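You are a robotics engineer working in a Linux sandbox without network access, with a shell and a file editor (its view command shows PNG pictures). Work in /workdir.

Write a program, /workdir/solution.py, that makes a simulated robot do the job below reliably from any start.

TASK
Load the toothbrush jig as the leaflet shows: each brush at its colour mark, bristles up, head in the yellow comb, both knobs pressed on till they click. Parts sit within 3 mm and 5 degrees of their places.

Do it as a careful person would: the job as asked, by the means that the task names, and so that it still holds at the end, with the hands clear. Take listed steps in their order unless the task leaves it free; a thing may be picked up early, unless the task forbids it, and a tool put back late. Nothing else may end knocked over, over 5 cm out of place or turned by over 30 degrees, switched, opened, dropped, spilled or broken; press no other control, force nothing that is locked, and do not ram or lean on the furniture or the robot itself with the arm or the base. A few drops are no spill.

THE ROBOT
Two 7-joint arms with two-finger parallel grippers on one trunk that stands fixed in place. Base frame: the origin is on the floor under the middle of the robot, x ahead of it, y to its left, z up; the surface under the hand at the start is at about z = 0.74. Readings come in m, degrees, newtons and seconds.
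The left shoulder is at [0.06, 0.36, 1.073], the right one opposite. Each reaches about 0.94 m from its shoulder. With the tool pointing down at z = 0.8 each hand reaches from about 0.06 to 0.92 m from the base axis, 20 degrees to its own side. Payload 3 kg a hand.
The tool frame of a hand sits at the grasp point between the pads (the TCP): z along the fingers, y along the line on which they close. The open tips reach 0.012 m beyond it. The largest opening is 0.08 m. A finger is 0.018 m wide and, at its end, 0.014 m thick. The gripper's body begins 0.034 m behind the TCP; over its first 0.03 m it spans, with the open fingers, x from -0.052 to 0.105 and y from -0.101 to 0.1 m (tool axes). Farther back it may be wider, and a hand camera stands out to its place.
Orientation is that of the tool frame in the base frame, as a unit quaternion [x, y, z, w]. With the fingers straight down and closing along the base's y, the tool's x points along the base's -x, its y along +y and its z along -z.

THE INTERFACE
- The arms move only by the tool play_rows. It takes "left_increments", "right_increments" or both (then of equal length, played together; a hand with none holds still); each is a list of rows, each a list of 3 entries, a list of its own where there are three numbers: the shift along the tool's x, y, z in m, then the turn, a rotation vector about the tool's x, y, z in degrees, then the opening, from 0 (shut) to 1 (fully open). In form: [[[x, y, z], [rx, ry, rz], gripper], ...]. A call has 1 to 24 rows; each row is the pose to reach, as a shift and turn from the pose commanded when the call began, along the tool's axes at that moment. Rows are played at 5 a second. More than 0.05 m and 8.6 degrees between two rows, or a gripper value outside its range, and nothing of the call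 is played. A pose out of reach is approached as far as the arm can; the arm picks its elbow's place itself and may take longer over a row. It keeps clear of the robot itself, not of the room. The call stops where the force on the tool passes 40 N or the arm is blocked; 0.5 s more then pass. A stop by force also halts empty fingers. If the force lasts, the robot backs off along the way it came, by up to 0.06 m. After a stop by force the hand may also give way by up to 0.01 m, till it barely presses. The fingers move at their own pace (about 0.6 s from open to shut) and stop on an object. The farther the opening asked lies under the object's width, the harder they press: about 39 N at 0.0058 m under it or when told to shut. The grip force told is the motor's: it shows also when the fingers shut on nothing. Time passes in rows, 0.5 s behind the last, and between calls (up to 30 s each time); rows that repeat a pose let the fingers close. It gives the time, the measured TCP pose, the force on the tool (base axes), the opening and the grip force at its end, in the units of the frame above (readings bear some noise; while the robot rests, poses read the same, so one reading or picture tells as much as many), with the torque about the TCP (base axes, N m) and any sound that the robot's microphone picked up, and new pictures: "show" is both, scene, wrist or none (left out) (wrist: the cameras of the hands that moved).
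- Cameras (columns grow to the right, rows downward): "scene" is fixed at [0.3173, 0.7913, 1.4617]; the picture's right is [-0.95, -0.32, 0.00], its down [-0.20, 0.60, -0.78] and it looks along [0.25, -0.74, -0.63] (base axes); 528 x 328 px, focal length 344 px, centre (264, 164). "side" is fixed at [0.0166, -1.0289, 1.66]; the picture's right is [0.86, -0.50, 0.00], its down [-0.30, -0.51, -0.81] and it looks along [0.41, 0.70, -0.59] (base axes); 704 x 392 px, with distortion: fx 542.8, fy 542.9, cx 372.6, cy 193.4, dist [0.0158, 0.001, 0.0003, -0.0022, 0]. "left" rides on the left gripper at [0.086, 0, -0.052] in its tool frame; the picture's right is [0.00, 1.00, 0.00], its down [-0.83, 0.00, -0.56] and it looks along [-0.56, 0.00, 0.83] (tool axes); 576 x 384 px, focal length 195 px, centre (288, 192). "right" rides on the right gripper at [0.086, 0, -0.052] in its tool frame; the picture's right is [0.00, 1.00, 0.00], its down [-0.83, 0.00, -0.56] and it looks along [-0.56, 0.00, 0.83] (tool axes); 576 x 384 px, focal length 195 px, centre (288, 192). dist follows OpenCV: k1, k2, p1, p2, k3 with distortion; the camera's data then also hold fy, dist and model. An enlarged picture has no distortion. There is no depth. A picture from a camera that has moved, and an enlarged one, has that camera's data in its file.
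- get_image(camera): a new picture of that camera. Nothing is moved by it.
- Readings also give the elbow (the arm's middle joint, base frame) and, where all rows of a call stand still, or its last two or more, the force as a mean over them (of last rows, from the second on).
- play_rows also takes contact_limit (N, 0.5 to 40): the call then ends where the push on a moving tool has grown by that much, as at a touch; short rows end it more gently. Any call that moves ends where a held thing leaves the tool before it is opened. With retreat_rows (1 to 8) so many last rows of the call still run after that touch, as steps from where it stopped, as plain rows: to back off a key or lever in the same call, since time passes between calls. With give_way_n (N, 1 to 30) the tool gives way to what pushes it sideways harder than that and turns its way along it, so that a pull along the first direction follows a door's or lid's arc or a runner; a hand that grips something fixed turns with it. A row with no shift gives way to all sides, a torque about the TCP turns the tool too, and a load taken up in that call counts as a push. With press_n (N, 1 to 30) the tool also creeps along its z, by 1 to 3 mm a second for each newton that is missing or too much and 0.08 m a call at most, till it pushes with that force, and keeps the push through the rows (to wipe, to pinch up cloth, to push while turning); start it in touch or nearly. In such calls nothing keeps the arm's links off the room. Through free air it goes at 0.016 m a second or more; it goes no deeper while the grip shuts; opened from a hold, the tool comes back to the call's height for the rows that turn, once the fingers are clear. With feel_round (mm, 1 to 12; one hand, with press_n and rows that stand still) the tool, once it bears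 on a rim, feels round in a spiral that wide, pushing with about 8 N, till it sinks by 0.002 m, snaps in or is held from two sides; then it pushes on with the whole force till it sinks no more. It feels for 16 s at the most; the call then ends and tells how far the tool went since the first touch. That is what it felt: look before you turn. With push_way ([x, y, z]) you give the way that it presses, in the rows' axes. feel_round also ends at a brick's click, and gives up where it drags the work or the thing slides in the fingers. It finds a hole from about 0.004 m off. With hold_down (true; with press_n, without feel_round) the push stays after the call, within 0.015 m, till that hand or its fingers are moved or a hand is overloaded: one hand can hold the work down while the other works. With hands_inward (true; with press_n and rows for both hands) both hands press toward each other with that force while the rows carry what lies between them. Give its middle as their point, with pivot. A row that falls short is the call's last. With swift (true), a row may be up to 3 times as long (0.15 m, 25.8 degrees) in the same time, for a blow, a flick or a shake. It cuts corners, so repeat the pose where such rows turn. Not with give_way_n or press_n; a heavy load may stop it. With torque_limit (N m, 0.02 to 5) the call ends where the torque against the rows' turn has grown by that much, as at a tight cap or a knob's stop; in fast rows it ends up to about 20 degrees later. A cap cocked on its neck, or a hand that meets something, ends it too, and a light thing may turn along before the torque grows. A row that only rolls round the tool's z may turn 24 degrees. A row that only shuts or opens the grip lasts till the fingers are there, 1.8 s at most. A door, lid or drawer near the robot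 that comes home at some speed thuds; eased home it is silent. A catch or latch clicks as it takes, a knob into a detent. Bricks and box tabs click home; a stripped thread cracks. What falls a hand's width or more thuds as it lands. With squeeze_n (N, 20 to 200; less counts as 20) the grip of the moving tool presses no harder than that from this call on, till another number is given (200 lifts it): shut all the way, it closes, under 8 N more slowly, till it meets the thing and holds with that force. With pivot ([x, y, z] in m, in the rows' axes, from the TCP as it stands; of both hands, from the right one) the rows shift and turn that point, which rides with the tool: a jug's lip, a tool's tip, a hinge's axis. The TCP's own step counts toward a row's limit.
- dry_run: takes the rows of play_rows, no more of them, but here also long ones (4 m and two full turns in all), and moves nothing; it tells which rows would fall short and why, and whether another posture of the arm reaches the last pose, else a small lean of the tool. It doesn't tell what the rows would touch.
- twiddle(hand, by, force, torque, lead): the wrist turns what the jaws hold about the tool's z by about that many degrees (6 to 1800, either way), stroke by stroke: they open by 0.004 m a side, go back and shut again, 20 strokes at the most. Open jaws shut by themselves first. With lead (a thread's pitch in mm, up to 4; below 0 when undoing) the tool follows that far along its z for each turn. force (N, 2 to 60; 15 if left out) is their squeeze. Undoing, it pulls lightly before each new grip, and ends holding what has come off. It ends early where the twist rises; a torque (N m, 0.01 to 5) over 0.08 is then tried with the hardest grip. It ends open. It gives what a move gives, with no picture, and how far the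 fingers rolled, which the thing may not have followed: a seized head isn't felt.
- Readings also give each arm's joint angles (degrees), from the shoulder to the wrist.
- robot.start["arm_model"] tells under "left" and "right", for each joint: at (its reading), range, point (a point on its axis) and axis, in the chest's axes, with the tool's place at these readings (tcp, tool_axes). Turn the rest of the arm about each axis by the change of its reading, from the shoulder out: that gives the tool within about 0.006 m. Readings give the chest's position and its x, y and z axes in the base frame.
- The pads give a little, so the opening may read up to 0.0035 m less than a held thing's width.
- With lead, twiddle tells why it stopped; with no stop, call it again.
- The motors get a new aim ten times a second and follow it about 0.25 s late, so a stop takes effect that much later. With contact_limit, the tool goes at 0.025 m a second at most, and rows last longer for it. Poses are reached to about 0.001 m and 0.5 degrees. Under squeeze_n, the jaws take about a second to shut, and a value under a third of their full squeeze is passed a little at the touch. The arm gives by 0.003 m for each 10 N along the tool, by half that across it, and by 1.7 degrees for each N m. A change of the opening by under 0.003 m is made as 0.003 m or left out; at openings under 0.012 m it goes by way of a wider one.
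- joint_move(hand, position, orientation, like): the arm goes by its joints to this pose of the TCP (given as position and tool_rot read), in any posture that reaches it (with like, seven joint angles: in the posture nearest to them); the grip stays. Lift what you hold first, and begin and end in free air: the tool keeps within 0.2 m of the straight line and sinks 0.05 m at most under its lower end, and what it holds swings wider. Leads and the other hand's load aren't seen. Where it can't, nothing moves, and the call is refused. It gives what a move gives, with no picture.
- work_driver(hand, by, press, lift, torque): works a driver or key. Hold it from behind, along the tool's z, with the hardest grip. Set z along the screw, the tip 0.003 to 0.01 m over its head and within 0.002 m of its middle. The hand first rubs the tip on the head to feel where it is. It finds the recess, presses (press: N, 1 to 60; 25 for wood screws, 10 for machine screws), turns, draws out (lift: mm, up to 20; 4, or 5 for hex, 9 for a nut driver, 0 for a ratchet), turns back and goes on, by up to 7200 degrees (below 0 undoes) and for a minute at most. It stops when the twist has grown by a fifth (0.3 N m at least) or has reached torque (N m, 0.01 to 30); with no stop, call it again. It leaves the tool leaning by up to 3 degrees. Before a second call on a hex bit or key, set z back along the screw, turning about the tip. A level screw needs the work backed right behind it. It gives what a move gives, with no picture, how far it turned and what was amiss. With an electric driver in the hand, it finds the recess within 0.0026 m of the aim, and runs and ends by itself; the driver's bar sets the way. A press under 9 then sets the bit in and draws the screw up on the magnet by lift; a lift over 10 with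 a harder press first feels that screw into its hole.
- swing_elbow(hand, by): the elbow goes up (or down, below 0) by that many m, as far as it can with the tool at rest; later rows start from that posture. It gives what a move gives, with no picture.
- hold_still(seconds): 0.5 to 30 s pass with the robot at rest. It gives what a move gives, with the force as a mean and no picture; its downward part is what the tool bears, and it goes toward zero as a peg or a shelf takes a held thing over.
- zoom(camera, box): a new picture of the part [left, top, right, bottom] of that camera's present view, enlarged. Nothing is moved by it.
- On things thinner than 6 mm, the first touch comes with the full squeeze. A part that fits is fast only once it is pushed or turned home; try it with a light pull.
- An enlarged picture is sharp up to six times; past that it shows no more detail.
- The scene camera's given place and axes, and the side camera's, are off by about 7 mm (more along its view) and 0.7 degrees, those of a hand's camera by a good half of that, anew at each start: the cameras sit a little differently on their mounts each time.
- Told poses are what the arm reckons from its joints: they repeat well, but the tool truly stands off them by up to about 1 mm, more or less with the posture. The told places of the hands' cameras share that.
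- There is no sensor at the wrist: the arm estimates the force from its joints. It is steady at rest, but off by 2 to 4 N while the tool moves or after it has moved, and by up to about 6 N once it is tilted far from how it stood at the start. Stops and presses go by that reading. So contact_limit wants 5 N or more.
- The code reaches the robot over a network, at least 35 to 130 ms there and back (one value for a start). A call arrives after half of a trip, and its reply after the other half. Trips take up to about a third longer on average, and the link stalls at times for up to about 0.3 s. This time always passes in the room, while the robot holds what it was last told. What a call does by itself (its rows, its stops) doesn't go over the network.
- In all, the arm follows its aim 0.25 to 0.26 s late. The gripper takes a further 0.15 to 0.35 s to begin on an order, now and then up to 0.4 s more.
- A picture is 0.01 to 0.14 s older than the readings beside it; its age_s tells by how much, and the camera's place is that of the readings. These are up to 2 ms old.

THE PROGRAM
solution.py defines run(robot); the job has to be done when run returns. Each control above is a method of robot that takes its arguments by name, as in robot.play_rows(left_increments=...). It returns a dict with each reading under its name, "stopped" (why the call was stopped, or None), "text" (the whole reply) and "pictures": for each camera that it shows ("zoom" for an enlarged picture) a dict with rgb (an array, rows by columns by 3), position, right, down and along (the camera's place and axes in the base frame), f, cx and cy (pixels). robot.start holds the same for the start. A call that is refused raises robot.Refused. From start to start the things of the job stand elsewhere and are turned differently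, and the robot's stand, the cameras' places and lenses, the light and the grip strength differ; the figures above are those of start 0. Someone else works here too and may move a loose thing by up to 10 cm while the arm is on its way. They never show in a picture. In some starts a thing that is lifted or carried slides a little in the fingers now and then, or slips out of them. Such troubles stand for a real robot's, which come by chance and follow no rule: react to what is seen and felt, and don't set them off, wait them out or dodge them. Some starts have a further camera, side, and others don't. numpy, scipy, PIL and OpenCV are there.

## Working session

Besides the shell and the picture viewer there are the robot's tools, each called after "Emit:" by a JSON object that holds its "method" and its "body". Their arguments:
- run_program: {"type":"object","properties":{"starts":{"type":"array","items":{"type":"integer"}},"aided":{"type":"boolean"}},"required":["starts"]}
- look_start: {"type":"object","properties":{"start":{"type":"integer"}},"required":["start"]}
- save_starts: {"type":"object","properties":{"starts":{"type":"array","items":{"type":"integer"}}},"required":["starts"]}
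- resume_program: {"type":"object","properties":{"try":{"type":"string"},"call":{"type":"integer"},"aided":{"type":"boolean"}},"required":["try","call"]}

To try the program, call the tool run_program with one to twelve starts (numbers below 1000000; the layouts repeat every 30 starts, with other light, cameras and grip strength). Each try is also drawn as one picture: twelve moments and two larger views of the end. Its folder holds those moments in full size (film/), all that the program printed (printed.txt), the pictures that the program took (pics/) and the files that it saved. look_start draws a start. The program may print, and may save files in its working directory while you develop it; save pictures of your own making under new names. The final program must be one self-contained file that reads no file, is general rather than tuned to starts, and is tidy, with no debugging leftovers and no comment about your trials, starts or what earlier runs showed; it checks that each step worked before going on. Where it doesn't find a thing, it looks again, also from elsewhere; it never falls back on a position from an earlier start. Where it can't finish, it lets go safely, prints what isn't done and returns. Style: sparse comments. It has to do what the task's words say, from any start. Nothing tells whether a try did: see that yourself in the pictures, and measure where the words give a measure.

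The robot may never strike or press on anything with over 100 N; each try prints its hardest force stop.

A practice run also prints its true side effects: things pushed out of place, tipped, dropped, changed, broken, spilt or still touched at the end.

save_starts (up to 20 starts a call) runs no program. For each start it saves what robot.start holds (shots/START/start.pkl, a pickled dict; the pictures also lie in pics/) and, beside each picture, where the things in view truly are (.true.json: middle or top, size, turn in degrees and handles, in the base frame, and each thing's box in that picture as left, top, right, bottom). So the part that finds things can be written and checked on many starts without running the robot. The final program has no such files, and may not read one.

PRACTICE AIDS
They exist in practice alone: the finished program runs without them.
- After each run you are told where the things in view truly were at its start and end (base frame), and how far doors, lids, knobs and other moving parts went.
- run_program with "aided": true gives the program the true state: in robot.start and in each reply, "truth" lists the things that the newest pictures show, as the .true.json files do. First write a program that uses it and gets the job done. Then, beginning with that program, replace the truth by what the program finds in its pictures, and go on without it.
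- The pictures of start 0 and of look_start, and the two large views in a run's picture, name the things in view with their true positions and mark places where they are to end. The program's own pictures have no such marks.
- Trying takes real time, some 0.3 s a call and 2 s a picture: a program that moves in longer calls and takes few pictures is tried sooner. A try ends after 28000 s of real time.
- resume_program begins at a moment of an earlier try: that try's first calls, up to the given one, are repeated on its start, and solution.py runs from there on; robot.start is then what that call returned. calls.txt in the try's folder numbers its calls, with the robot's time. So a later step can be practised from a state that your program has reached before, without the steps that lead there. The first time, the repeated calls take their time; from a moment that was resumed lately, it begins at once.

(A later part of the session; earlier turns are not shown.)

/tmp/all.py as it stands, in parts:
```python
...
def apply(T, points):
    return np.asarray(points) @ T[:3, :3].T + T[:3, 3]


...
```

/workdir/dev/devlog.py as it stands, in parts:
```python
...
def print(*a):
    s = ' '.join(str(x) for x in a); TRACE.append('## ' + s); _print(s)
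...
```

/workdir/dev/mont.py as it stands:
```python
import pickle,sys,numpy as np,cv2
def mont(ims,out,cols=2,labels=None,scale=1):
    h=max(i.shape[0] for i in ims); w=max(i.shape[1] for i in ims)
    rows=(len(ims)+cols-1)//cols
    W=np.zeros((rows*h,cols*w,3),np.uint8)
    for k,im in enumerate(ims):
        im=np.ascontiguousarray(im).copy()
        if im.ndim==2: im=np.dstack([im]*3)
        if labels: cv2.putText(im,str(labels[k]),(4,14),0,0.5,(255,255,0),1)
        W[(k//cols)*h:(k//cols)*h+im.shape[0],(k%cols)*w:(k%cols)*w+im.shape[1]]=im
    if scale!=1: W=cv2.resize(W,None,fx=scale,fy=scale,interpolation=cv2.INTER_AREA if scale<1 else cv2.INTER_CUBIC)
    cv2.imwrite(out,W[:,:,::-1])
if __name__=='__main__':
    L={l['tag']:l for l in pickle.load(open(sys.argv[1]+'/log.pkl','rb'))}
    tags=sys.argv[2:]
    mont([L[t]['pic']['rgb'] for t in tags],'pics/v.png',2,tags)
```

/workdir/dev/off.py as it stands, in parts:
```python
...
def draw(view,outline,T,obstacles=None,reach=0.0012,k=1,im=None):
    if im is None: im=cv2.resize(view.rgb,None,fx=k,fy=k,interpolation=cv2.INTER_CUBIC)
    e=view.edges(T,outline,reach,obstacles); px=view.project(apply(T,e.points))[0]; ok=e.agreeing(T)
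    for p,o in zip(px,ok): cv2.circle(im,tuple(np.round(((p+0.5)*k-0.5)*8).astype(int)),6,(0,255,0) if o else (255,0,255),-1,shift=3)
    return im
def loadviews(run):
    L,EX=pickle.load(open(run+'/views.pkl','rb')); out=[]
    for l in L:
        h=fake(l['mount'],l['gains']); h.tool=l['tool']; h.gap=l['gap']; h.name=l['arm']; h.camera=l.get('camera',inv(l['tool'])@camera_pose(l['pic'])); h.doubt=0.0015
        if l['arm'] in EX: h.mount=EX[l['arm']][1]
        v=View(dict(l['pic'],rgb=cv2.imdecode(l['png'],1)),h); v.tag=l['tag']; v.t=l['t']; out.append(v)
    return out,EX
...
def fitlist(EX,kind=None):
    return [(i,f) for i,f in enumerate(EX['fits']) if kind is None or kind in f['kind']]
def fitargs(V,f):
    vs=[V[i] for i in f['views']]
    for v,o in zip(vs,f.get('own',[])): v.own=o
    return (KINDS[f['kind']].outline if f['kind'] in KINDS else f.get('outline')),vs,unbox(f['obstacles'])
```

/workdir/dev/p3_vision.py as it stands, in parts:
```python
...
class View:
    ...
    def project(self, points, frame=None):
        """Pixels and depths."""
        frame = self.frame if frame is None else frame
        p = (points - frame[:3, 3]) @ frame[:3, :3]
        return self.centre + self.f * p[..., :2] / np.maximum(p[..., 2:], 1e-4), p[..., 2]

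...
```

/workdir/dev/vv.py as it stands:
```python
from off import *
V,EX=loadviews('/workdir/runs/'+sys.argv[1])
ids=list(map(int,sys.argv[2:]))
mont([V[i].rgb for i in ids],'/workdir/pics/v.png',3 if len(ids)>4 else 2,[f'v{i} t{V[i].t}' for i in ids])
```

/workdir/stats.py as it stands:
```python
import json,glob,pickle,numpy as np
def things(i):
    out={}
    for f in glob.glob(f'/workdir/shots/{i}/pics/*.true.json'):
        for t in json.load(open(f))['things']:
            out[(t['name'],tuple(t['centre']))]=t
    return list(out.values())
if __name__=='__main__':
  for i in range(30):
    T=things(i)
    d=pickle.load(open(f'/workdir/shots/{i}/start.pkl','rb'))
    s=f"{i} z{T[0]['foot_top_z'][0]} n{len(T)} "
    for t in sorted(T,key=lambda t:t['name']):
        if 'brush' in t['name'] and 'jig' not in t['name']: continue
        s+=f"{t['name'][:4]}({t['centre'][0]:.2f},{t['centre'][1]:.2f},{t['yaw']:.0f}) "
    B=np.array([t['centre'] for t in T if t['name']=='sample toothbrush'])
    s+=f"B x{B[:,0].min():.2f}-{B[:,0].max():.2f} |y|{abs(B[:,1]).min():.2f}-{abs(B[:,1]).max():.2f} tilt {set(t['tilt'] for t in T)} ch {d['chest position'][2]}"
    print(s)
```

```bash
cd /workdir; grep -E '^#  (recog|hollow|tilt|handover|unwind|examine|gauge)|^##' runs/025_start10/trace.txt | sed 's/, /,/g; s/-0\.0\b/0/g' | sed -E 's/(\.[0-9]{2})[0-9]+/\1/g' | cut -c1-200 | grep -v gauge; tail -3 runs/025_start10/trace.txt | cut -c1-250
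```

```text
#  recognise [(2,0.32,[741.36,-99.77,0]),(3,0.3,[741.36,-101.23,0]),(1,0.29,[741.36,-100.49,0]),(3,0.21,[776.15,77.45,9.82]),(3,0.2,[741.36,74.62,0]),(1,0.19,[741.36,71.56,0])]
#  recognise [(1,0.51,[753.04,-85.58,4.94]),(2,0.51,[740.15,88.78,0]),(2,0.5,[750.63,-87.38,4.64]),(3,0.49,[749.93,-88.42,4.2]),(3,0.48,[740.15,90.53,0]),(3,0.48,[740.15,-91.03,0])]
#  examine white brush 1 0.51 [897.14,-124.49,753.04,-85.58,4.94,0.0]
#  tilt left -24 [6.26,0.0,14.9,0.0,42.0,0.0] [420.0,-10.08,740.76,0.0,0,0.0]
#  unwind left [9.5,44.2,30.3,105.5,4.4,69.1,35.7]
#  recognise [(1,0.99,[741.36,-1.09,0]),(1,0.92,[740.32,-1.0,0]),(0,0.46,[737.13,-0.18,0]),(0,0.46,[737.13,44.83,0]),(0,0.46,[737.13,89.82,0]),(0,0.46,[737.13,134.83,0])]
#  hollow 0.02 0.34
#  examine brass knob 1 0.99 [423.19,-12.99,741.36,-1.09,0,0.0]
## brass knob 1 [423.19,-12.99,741.36,-1.09,0,0.0] truth [0.42,-0.01,0.74] 90.0 87
#  tilt left -30 [5.95,0.0,14.61,0.0,42.0,0.0] [420.0,-10.08,740.76,0.0,0,0.0]
#  unwind left [88.0,29.4,-43.8,136.6,-65.3,2.8,115.1]
#  recognise [(0,1.0,[741.36,1.64,0]),(0,1.0,[741.36,46.64,0]),(0,1.0,[741.36,91.64,0]),(0,1.0,[741.36,136.64,0]),(0,0.92,[741.24,1.8,0]),(0,0.92,[741.24,46.8,0])]
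#  hollow 0.00 0.27
#  examine brass knob 2 1.0 [423.94,-10.51,741.36,1.64,0,0.0]
## brass knob 2 [423.94,-10.51,741.36,1.64,0,0.0] truth [0.42,-0.00,0.74] 68.0 180
#  tilt left -30 [5.95,0.0,14.61,0.0,42.0,0.0] [420.0,-10.08,740.76,0.0,0,0.0]
#  unwind left [101.2,34.8,-51.2,142.3,-23.2,-1.6,84.0]
#  recognise [(1,0.92,[739.78,-0.14,0]),(1,0.76,[741.36,0.56,0]),(0,0.4,[741.36,-0.24,0]),(0,0.4,[741.36,44.75,0]),(0,0.4,[741.36,89.76,0]),(0,0.4,[741.36,134.75,0])]
#  hollow 0.39 0.39
#  examine brass knob 1 0.92 [429.38,-9.88,739.78,179.86,0,0.0]
## brass knob 1 [429.38,-9.88,739.78,179.86,0,0.0] truth [0.42,-0.00,0.74] 91.0 87
#  tilt left 24 [-5.35,0.0,14.5,180.0,42.0,0.0] [420.0,-10.08,740.76,180.0,0,0.0]
#  unwind left [89.0,29.4,-40.8,141.0,-18.2,1.4,72.6]
#  recognise [(0,1.0,[741.36,0.01,0]),(0,1.0,[741.36,45.01,0]),(0,1.0,[741.36,90.01,0]),(0,1.0,[741.36,135.01,0]),(0,0.92,[740.42,1.58,0]),(0,0.92,[740.42,46.58,0])]
#  hollow 0.29 0.33
#  examine brass knob 0 1.0 [424.5,-9.75,741.36,0.01,0,0.0]
## brass knob 0 [424.5,-9.75,741.36,0.01,0,0.0] truth [0.42,-0.00,0.74] 115.0 0
#  handover left [(87,8,0),(-29,0,0)] [432.03,11.06,911.81,-174.32,5.65,-134.72]
#  unwind left [-6.5,30.2,33.1,129.7,-24.8,22.0,-38.6]
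#  unwind right [21.5,4.0,-55.2,134.9,4.7,42.7,-37.0]
#  unwind left [10.5,10.1,32.1,124.9,-7.3,46.6,47.4]
#  recognise [(1,0.81,[741.36,89.98,0]),(1,0.72,[743.01,90.03,0.03]),(1,0.42,[741.36,-90.04,0]),(2,0.41,[741.36,90.04,0]),(2,0.41,[741.36,-89.96,0]),(0,0.37,[741.36,90.02,0])]
#  examine blue comb 1 0.81 [499.92,-10.0,741.36,89.98,0,0.0]
## blue comb 1 [499.92,-10.0,741.36,89.98,0,0.0] truth [0.5,-0.00,0.74] -90.0 90
#  handover left [(87,0,0),(-29,-8,0)] [607.0,10.25,911.01,0,0,135.0]
#  unwind left [-17.4,35.2,48.4,116.9,40.5,25.2,-193.9]
#  unwind left [-15.8,16.8,59.4,124.2,-19.4,48.8,55.6]
#  recognise [(0,0.78,[741.36,90.4,0]),(0,0.78,[741.36,-89.6,0]),(0,0.74,[742.5,90.43,-0.08]),(0,0.74,[742.5,-89.57,0.08]),(1,0.66,[741.36,90.42,0]),(2,0.65,[742.74,90.43,-0.07])]
#  examine blue comb 0 0.78 [499.94,-9.71,741.36,90.4,0,0.0]
## blue comb 0 [499.94,-9.71,741.36,90.4,0,0.0] truth [0.5,-0.00,0.75] -90.0 0
#  handover right [(16,8,0),(-75,0,0)] [536.97,-10.14,910.9,-174.32,-5.65,134.72]
#  unwind left [-1.2,2.8,-32.4,134.7,2.0,43.0,-35.0]
#  unwind left [10.6,3.2,-44.4,134.9,3.3,42.8,-36.2]
#  recognise [(1,0.86,[740.15,-61.18,0]),(2,0.77,[740.15,-59.95,0]),(1,0.76,[739.45,-61.19,0.23]),(2,0.69,[739.51,-59.88,0.63]),(3,0.58,[735.86,-61.31,2.34]),(0,0.54,[740.15,-60.95,0])]
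#  examine green brush 1 0.85 [414.06,-121.65,740.15,-61.18,0,0.0]
## green brush 1 [414.06,-121.65,740.15,-61.18,0,0.0] truth [0.41,-0.12,0.74] -60.0 96
#  handover right [(-45,0,0),(52,8,0)] [475.0,-9.33,910.09,180.0,0,135.0]
#  unwind left [2.1,2.8,-35.7,135.0,2.1,42.8,-35.1]
#  recognise [(3,0.98,[740.15,-59.65,0]),(3,0.91,[738.79,-59.86,-0.42]),(1,0.8,[741.69,-59.56,-2.64]),(2,0.75,[742.03,-59.78,-3.66]),(0,0.74,[743.26,-59.84,-3.61]),(1,0.7,[740.15,-58.76,0])]
#  examine green brush 3 0.97 [419.86,-130.18,740.15,-59.65,0,0.0]
## green brush 3 [419.86,-130.18,740.15,-59.65,0,0.0] truth [0.42,-0.13,0.74] -60.0 176
#  handover right [(26,0,0),(-75,0,0)] [494.0,-9.33,910.09,180.0,0,135.0]
#  unwind left [8.5,3.0,-42.2,135.0,3.3,42.9,-36.3]
#  unwind right [1.5,-18.0,34.6,153.1,15.1,42.5,23.8]
#  recognise [(1,0.88,[740.15,119.98,0]),(1,0.82,[739.68,119.78,0.66]),(2,0.79,[740.15,121.17,0]),(2,0.71,[739.91,121.22,-0.01]),(0,0.61,[740.15,120.71,0]),(3,0.6,[736.15,120.94,2.63])]
#  examine green brush 1 0.87 [428.93,-143.5,740.15,119.98,0,0.0]
## green brush 1 [428.93,-143.5,740.15,119.98,0,0.0] truth [0.43,-0.14,0.74] 120.0 96
#  handover right [(16,0,0),(-75,-8,0)] [504.0,-9.33,910.09,180.0,0,135.0]
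#  unwind left [-2.3,2.4,-31.4,135.0,1.7,42.9,-35.0]
#  recognise [(0,0.89,[740.15,119.7,0]),(0,0.82,[740.52,119.81,-0.66]),(3,0.77,[735.88,119.5,2.92]),(3,0.72,[740.15,119.71,0]),(1,0.7,[740.15,119.44,0]),(1,0.68,[739.13,119.64,-0.39])]
#  examine green brush 0 0.88 [418.95,-129.44,740.15,119.7,0,0.0]
## green brush 0 [418.95,-129.44,740.15,119.7,0,0.0] truth [0.41,-0.13,0.74] 120.0 0
#  handover left [(16,8,0),(-75,0,0)] [536.97,10.14,910.9,174.32,-5.65,-134.72]
#  unwind right [28.3,5.0,-62.1,134.7,6.6,43.2,-38.4]
#  unwind left [1.6,-15.9,36.5,150.9,14.1,42.8,26.5]
#  recognise [(2,0.74,[741.36,60.37,0]),(2,0.72,[741.21,60.69,-0.49]),(1,0.72,[741.36,59.73,0]),(1,0.66,[741.48,59.94,-0.36]),(3,0.54,[738.05,61.47,0.84]),(3,0.5,[741.36,60.65,0])]
#  examine white brush 2 0.74 [414.31,102.57,741.36,60.37,0,0.0]
## white brush 2 [414.31,102.57,741.36,60.37,0,0.0] truth [0.41,0.10,0.74] 60.0 96
#  handover right [(16,0,0),(-75,-8,0)] [536.0,-9.33,910.09,0,0.0,-135.0]
#  unwind left [6.3,2.9,-39.9,134.9,2.6,42.8,-35.7]
#  unwind right [-33.0,38.4,66.3,131.5,30.2,13.1,-186.7]
#  unwind right [-140.4,-7.9,106.5,134.8,11.3,43.4,-42.0]
#  unwind left [163.4,-36.5,-123.2,138.4,-65.9,41.9,-24.3]
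822.7 r [479.5, -640.8, 952.7] [-0.1, 0.2, -0.5] gap 29.7 grip 0.1 F [-0.1, 1.8, 2.1] M [0.01, 0.04, 0.22] q [-43, 2, 9, 135, 0, 42, -34] v113 
827.2 l [380.7, 40.5, 794.7] [-118.0, 6.6, -4.1] gap 10.9 grip 41.8 F [-0.2, 2.9, 0.2] M [-0.19, -0.19, 0.15] q [163, -36, -123, 138, -66, 42, -24] v113 
#  unwind left [163.4, -36.5, -123.2, 138.4, -65.9, 41.9, -24.3]
```

View /workdir/runs/025_start10/film.png

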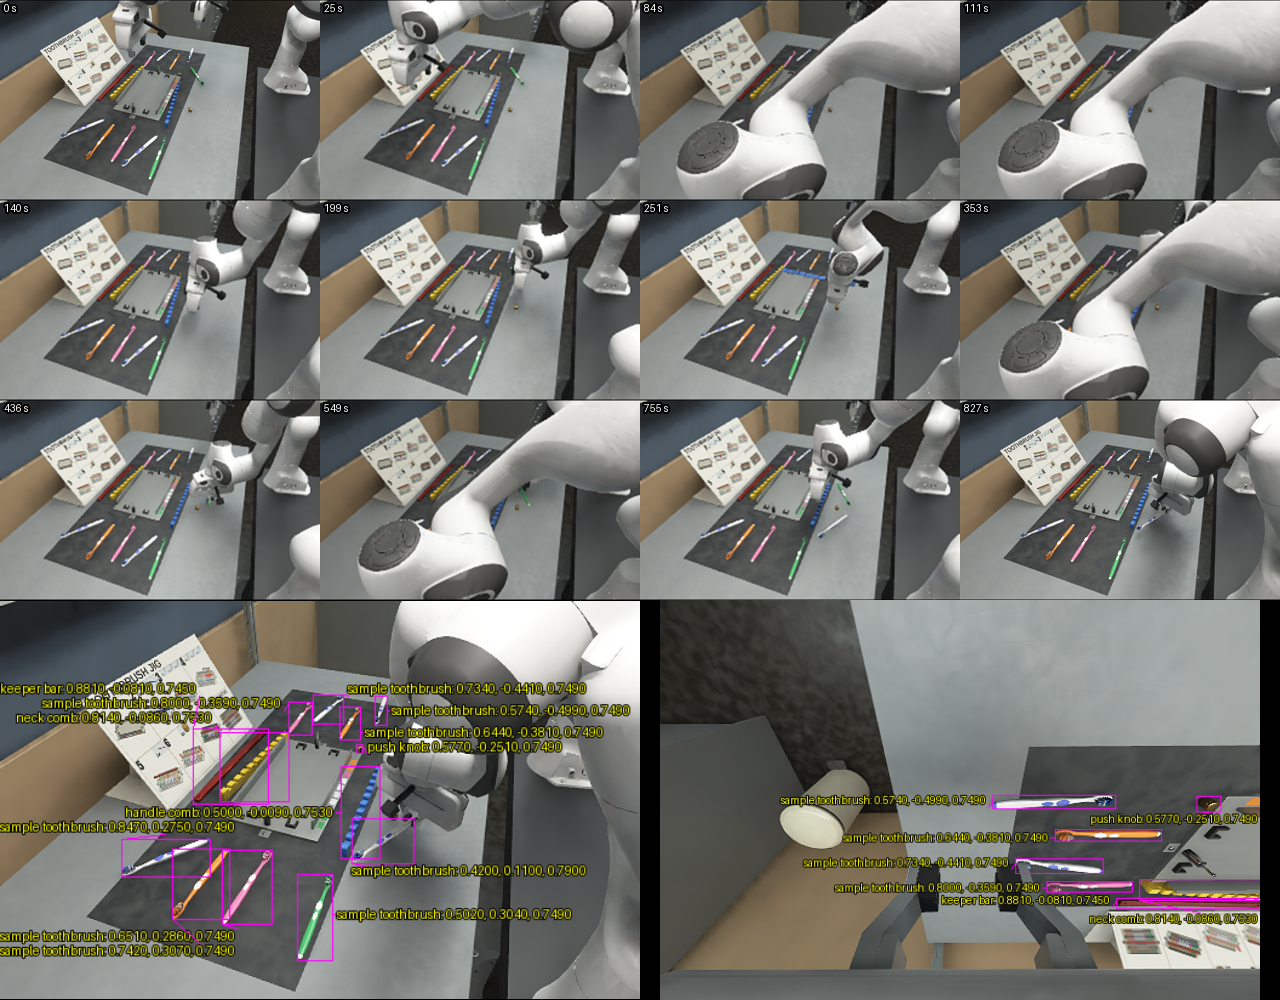

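```bash
cd /workdir; grep -E '^#  (white|rummage)' runs/025_start10/trace.txt | head -7 | cut -c1-220; tail -32 runs/025_start10/trace.txt | sed -E 's/ grip .* q / q /; s/, /,/g' | cut -c1-130; cd dev; python3 vv.py 025_start10 9 10 19 20
```

```text
#  white brush 1.0499999523162842 0.89 [734.32, -440.92, 740.76, -100.24, -0.0, 0.0]
#  white brush 1.0 0.74 [575.26, 294.78, 740.76, 68.92, -0.0, 0.0]
#  white brush 0.9900000095367432 0.8 [848.31, 274.2, 740.76, 51.91, -0.0, 0.0]
#  rummage [(0.92, [838.0, -14.08, 775.76, 88.0]), (0.82, [904.0, -176.08, 748.76, 94.0]), (0.81, [898.0, -396.08, 748.76, 90.0]), (0.85, [882.0, -160.08, 775.76, 94.0]), (0.76, [224.0, 539.92, 748.76, 90.0]), (0.81, [88
#  rummage [(1.0, [423.0, -13.08, 748.76, 0.0]), (1.0, [413.0, -13.08, 775.76, 0.0]), (0.0, [419.0, 80.92, 748.76, 0.0]), (0.0, [425.0, -109.08, 748.76, 0.0]), (0.0, [411.0, 80.92, 775.76, 0.0]), (0.0, [415.0, -105.08, 7
#  rummage [(1.0, [425.0, -9.08, 748.76, 0.0]), (1.0, [413.0, -11.08, 775.76, 0.0]), (0.0, [417.0, 80.92, 748.76, 0.0]), (0.0, [425.0, -113.08, 748.76, 0.0]), (0.0, [415.0, -109.08, 775.76, 0.0]), (0.0, [411.0, 80.92, 77
#  rummage [(1.0, [427.0, -9.08, 748.76, 0.0]), (0.98, [415.0, -11.08, 775.76, 0.0]), (0.0, [427.0, -105.08, 748.76, 0.0]), (0.0, [431.0, 90.92, 748.76, 0.0]), (0.0, [415.0, 86.92, 775.76, 0.0]), (0.0, [413.0, -109.08, 7
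## white brush 2 [414.31,102.57,741.36,60.37,-0.0,0.0] truth [0.412,0.106,0.746] 60.0 96
#  handover right [(16,0,0),(-75,-8,0)] [536.0,-9.33,910.09,-0.0,0.0,-135.0]
770.1 l [477.8,640.9,952.5] [0.3,0.0,0.0] gap 79.8 q [6,3,-40,135,3,43,-36] v109 
771.1 l [480.0,639.2,953.1] [-0.2,0.1,-0.0] gap 79.8 q [6,3,-40,135,3,43,-36] v109 
#  unwind left [6.3,2.9,-39.9,134.9,2.6,42.8,-35.7]
773.1 l [479.8,638.9,953.4] [-0.2,0.1,-0.0] gap 79.8 q [-26,2,-7,135,0,43,-34] v109 
777.3 r [451.7,-250.2,878.4] [123.7,-0.2,-0.3] gap 41.7 q [6,-2,10,155,0,26,-108] v109 
781.5 r [421.6,116.4,810.3] [240.3,0.1,0.3] gap 41.7 q [24,36,29,115,-28,36,-169] v109 
#  sight white brush 0.74 [414.25,104.26,740.15,60.5,-0.0,0.0] [1.44,0.89,0.0,0.13,-0.0,0.0]
782.6 r [422.4,118.1,771.8] [240.7,0.2,-0.0] gap 22.7 q [26,41,26,113,-32,33,-167] v110 
784.1 r [421.7,118.5,753.5] [240.7,0.2,-0.1] gap 22.7 q [27,43,25,112,-33,31,-166] v110 
785.7 r [421.9,118.2,753.2] [240.7,-0.0,-0.2] gap 9.8 q [27,43,24,112,-33,32,-166] v110 
787.1 r [422.1,117.9,793.4] [240.7,-0.0,-0.2] gap 9.8 q [25,38,28,114,-31,35,-167] v110 
#  gauge white brush 0.67 [0.1,0.63,-0.0,0.32,0.0,0.0]
791.7 r [536.3,-9.6,910.3] [179.8,45.1,-0.2] gap 9.8 q [-33,38,66,132,30,13,-187] v111 
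#  unwind right [-33.0,38.4,66.3,131.5,30.2,13.1,-186.7]
793.1 r [536.5,-10.4,910.5] [179.8,45.0,0.0] gap 9.8 q [-38,46,69,133,3,11,-167] v111 
#  gauge white brush 0.77 [-4.64,0.15,-5.58,0.28,7.02,0.0]
796.9 l [449.2,357.2,985.6] [-88.0,-22.5,-4.9] gap 35.3 q [-2,-21,-5,156,30,47,-116] v112 
800.5 l [422.1,94.2,1014.2] [-169.2,-43.8,-9.1] gap 35.3 q [35,-19,-3,155,73,31,-199] v112 
804.1 l [437.4,22.0,940.6] [-169.6,-43.4,-9.4] gap 35.3 q [130,-36,-91,153,31,-8,-174] v112 
806.3 l [441.5,-1.9,914.9] [-169.5,-43.7,-8.9] gap 35.3 q [142,-40,-100,149,30,-12,-174] v112 
807.4 l [440.8,-2.6,915.4] [-169.8,-43.6,-8.9] gap 11.2 q [142,-40,-100,149,30,-12,-174] v112 
808.8 r [536.3,-9.3,910.0] [180.0,45.3,-0.1] gap 29.7 q [-38,46,69,133,3,10,-167] v112 
811.0 r [535.4,-108.9,1008.9] [179.6,45.0,-0.1] gap 29.7 q [-70,41,92,139,4,27,-167] v112 
#  gauge white brush 0.75 [4.34,-2.31,0.0,-1.72,-0.0,-0.0]
815.1 r [508.6,-374.2,980.7] [89.9,22.7,-0.0] gap 29.7 q [-122,18,114,143,8,48,-102] v113 
818.9 r [479.5,-640.5,953.0] [-0.0,0.1,-0.2] gap 29.7 q [-140,-8,106,135,11,43,-42] v113 
#  unwind right [-140.4,-7.9,106.5,134.8,11.3,43.4,-42.0]
822.7 r [479.5,-640.8,952.7] [-0.1,0.2,-0.5] gap 29.7 q [-43,2,9,135,0,42,-34] v113 
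827.2 l [380.7,40.5,794.7] [-118.0,6.6,-4.1] gap 10.9 q [163,-36,-123,138,-66,42,-24] v113 
#  unwind left [163.4,-36.5,-123.2,138.4,-65.9,41.9,-24.3]
```

View /workdir/pics/v.png

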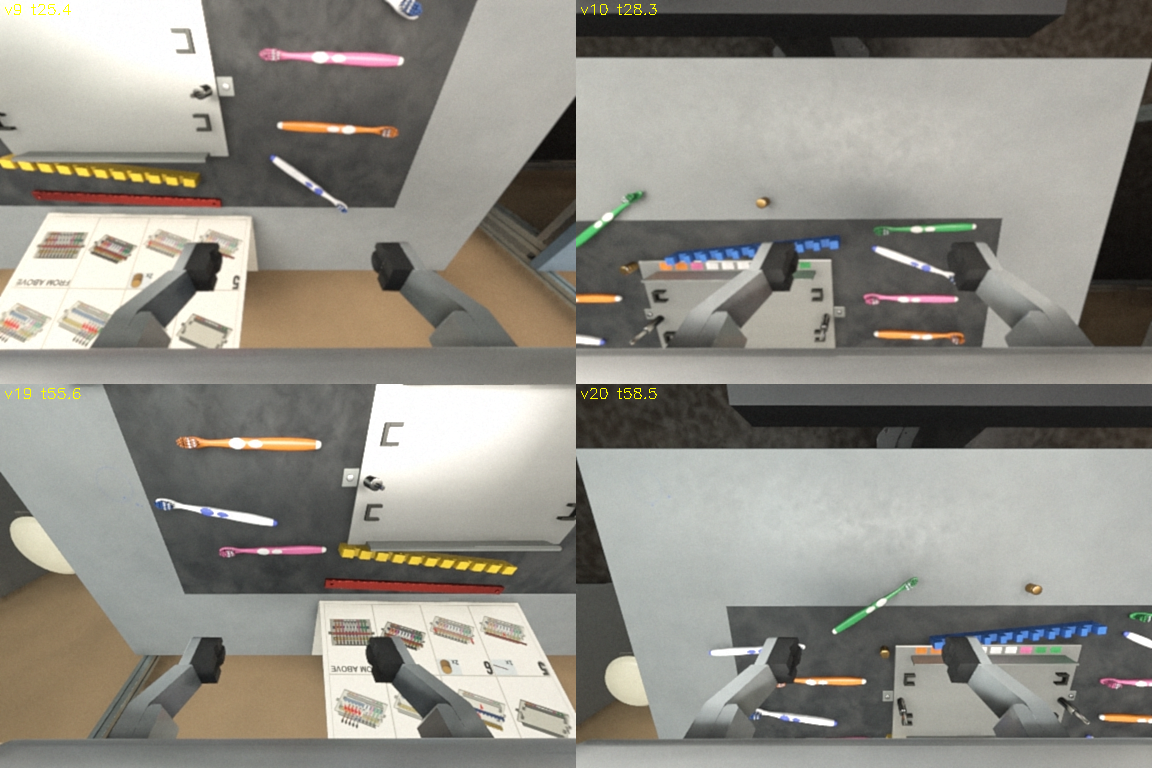

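```bash
cd /workdir/dev; python3 - <<'E'
from off import *
V,EX=loadviews('/workdir/runs/025_start10')
L=[(i,f) for i,f in fitlist(EX,'white brush') if len(f['freedom'])==3 and f['reaches'][0]==8 and len(f['views'])==2 and f['views'][0]>100]
print([(i,f['kind'],f['views'],round(f['a'],2)) for i,f in L])
ims=[];lab=[]
for name in ('white brush2','white brush1'):
    i,f=max([x for x in L if x[1]['kind']==name and x[1]['views']==L[-1][1]['views']],key=lambda x:x[1]['a'])
    O,vs,ob=fitargs(V,f)
    for v in vs:
        im=draw(v,O,f['S'],ob,k=2); p=v.project(apply(f['S'],[[0,0,0]]))[0][0]*2
        ims.append(cv2.getRectSubPix(im,(700,500),tuple(p))); lab.append(name)
mont(ims,'/workdir/pics/v.png',2,lab)
E
```

```text
[(308, 'white brush', [107, 108], np.float64(0.49)), (310, 'white brush', [107, 108], np.float64(0.31)), (312, 'white brush1', [107, 108], np.float64(0.72)), (314, 'white brush1', [107, 108], np.float64(0.43)), (316, 'white brush2', [107, 108], np.float64(0.74)), (318, 'white brush2', [107, 108], np.float64(0.47)), (320, 'white brush3', [107, 108], np.float64(0.5)), (322, 'white brush3', [107, 108], np.float64(0.42))]
```

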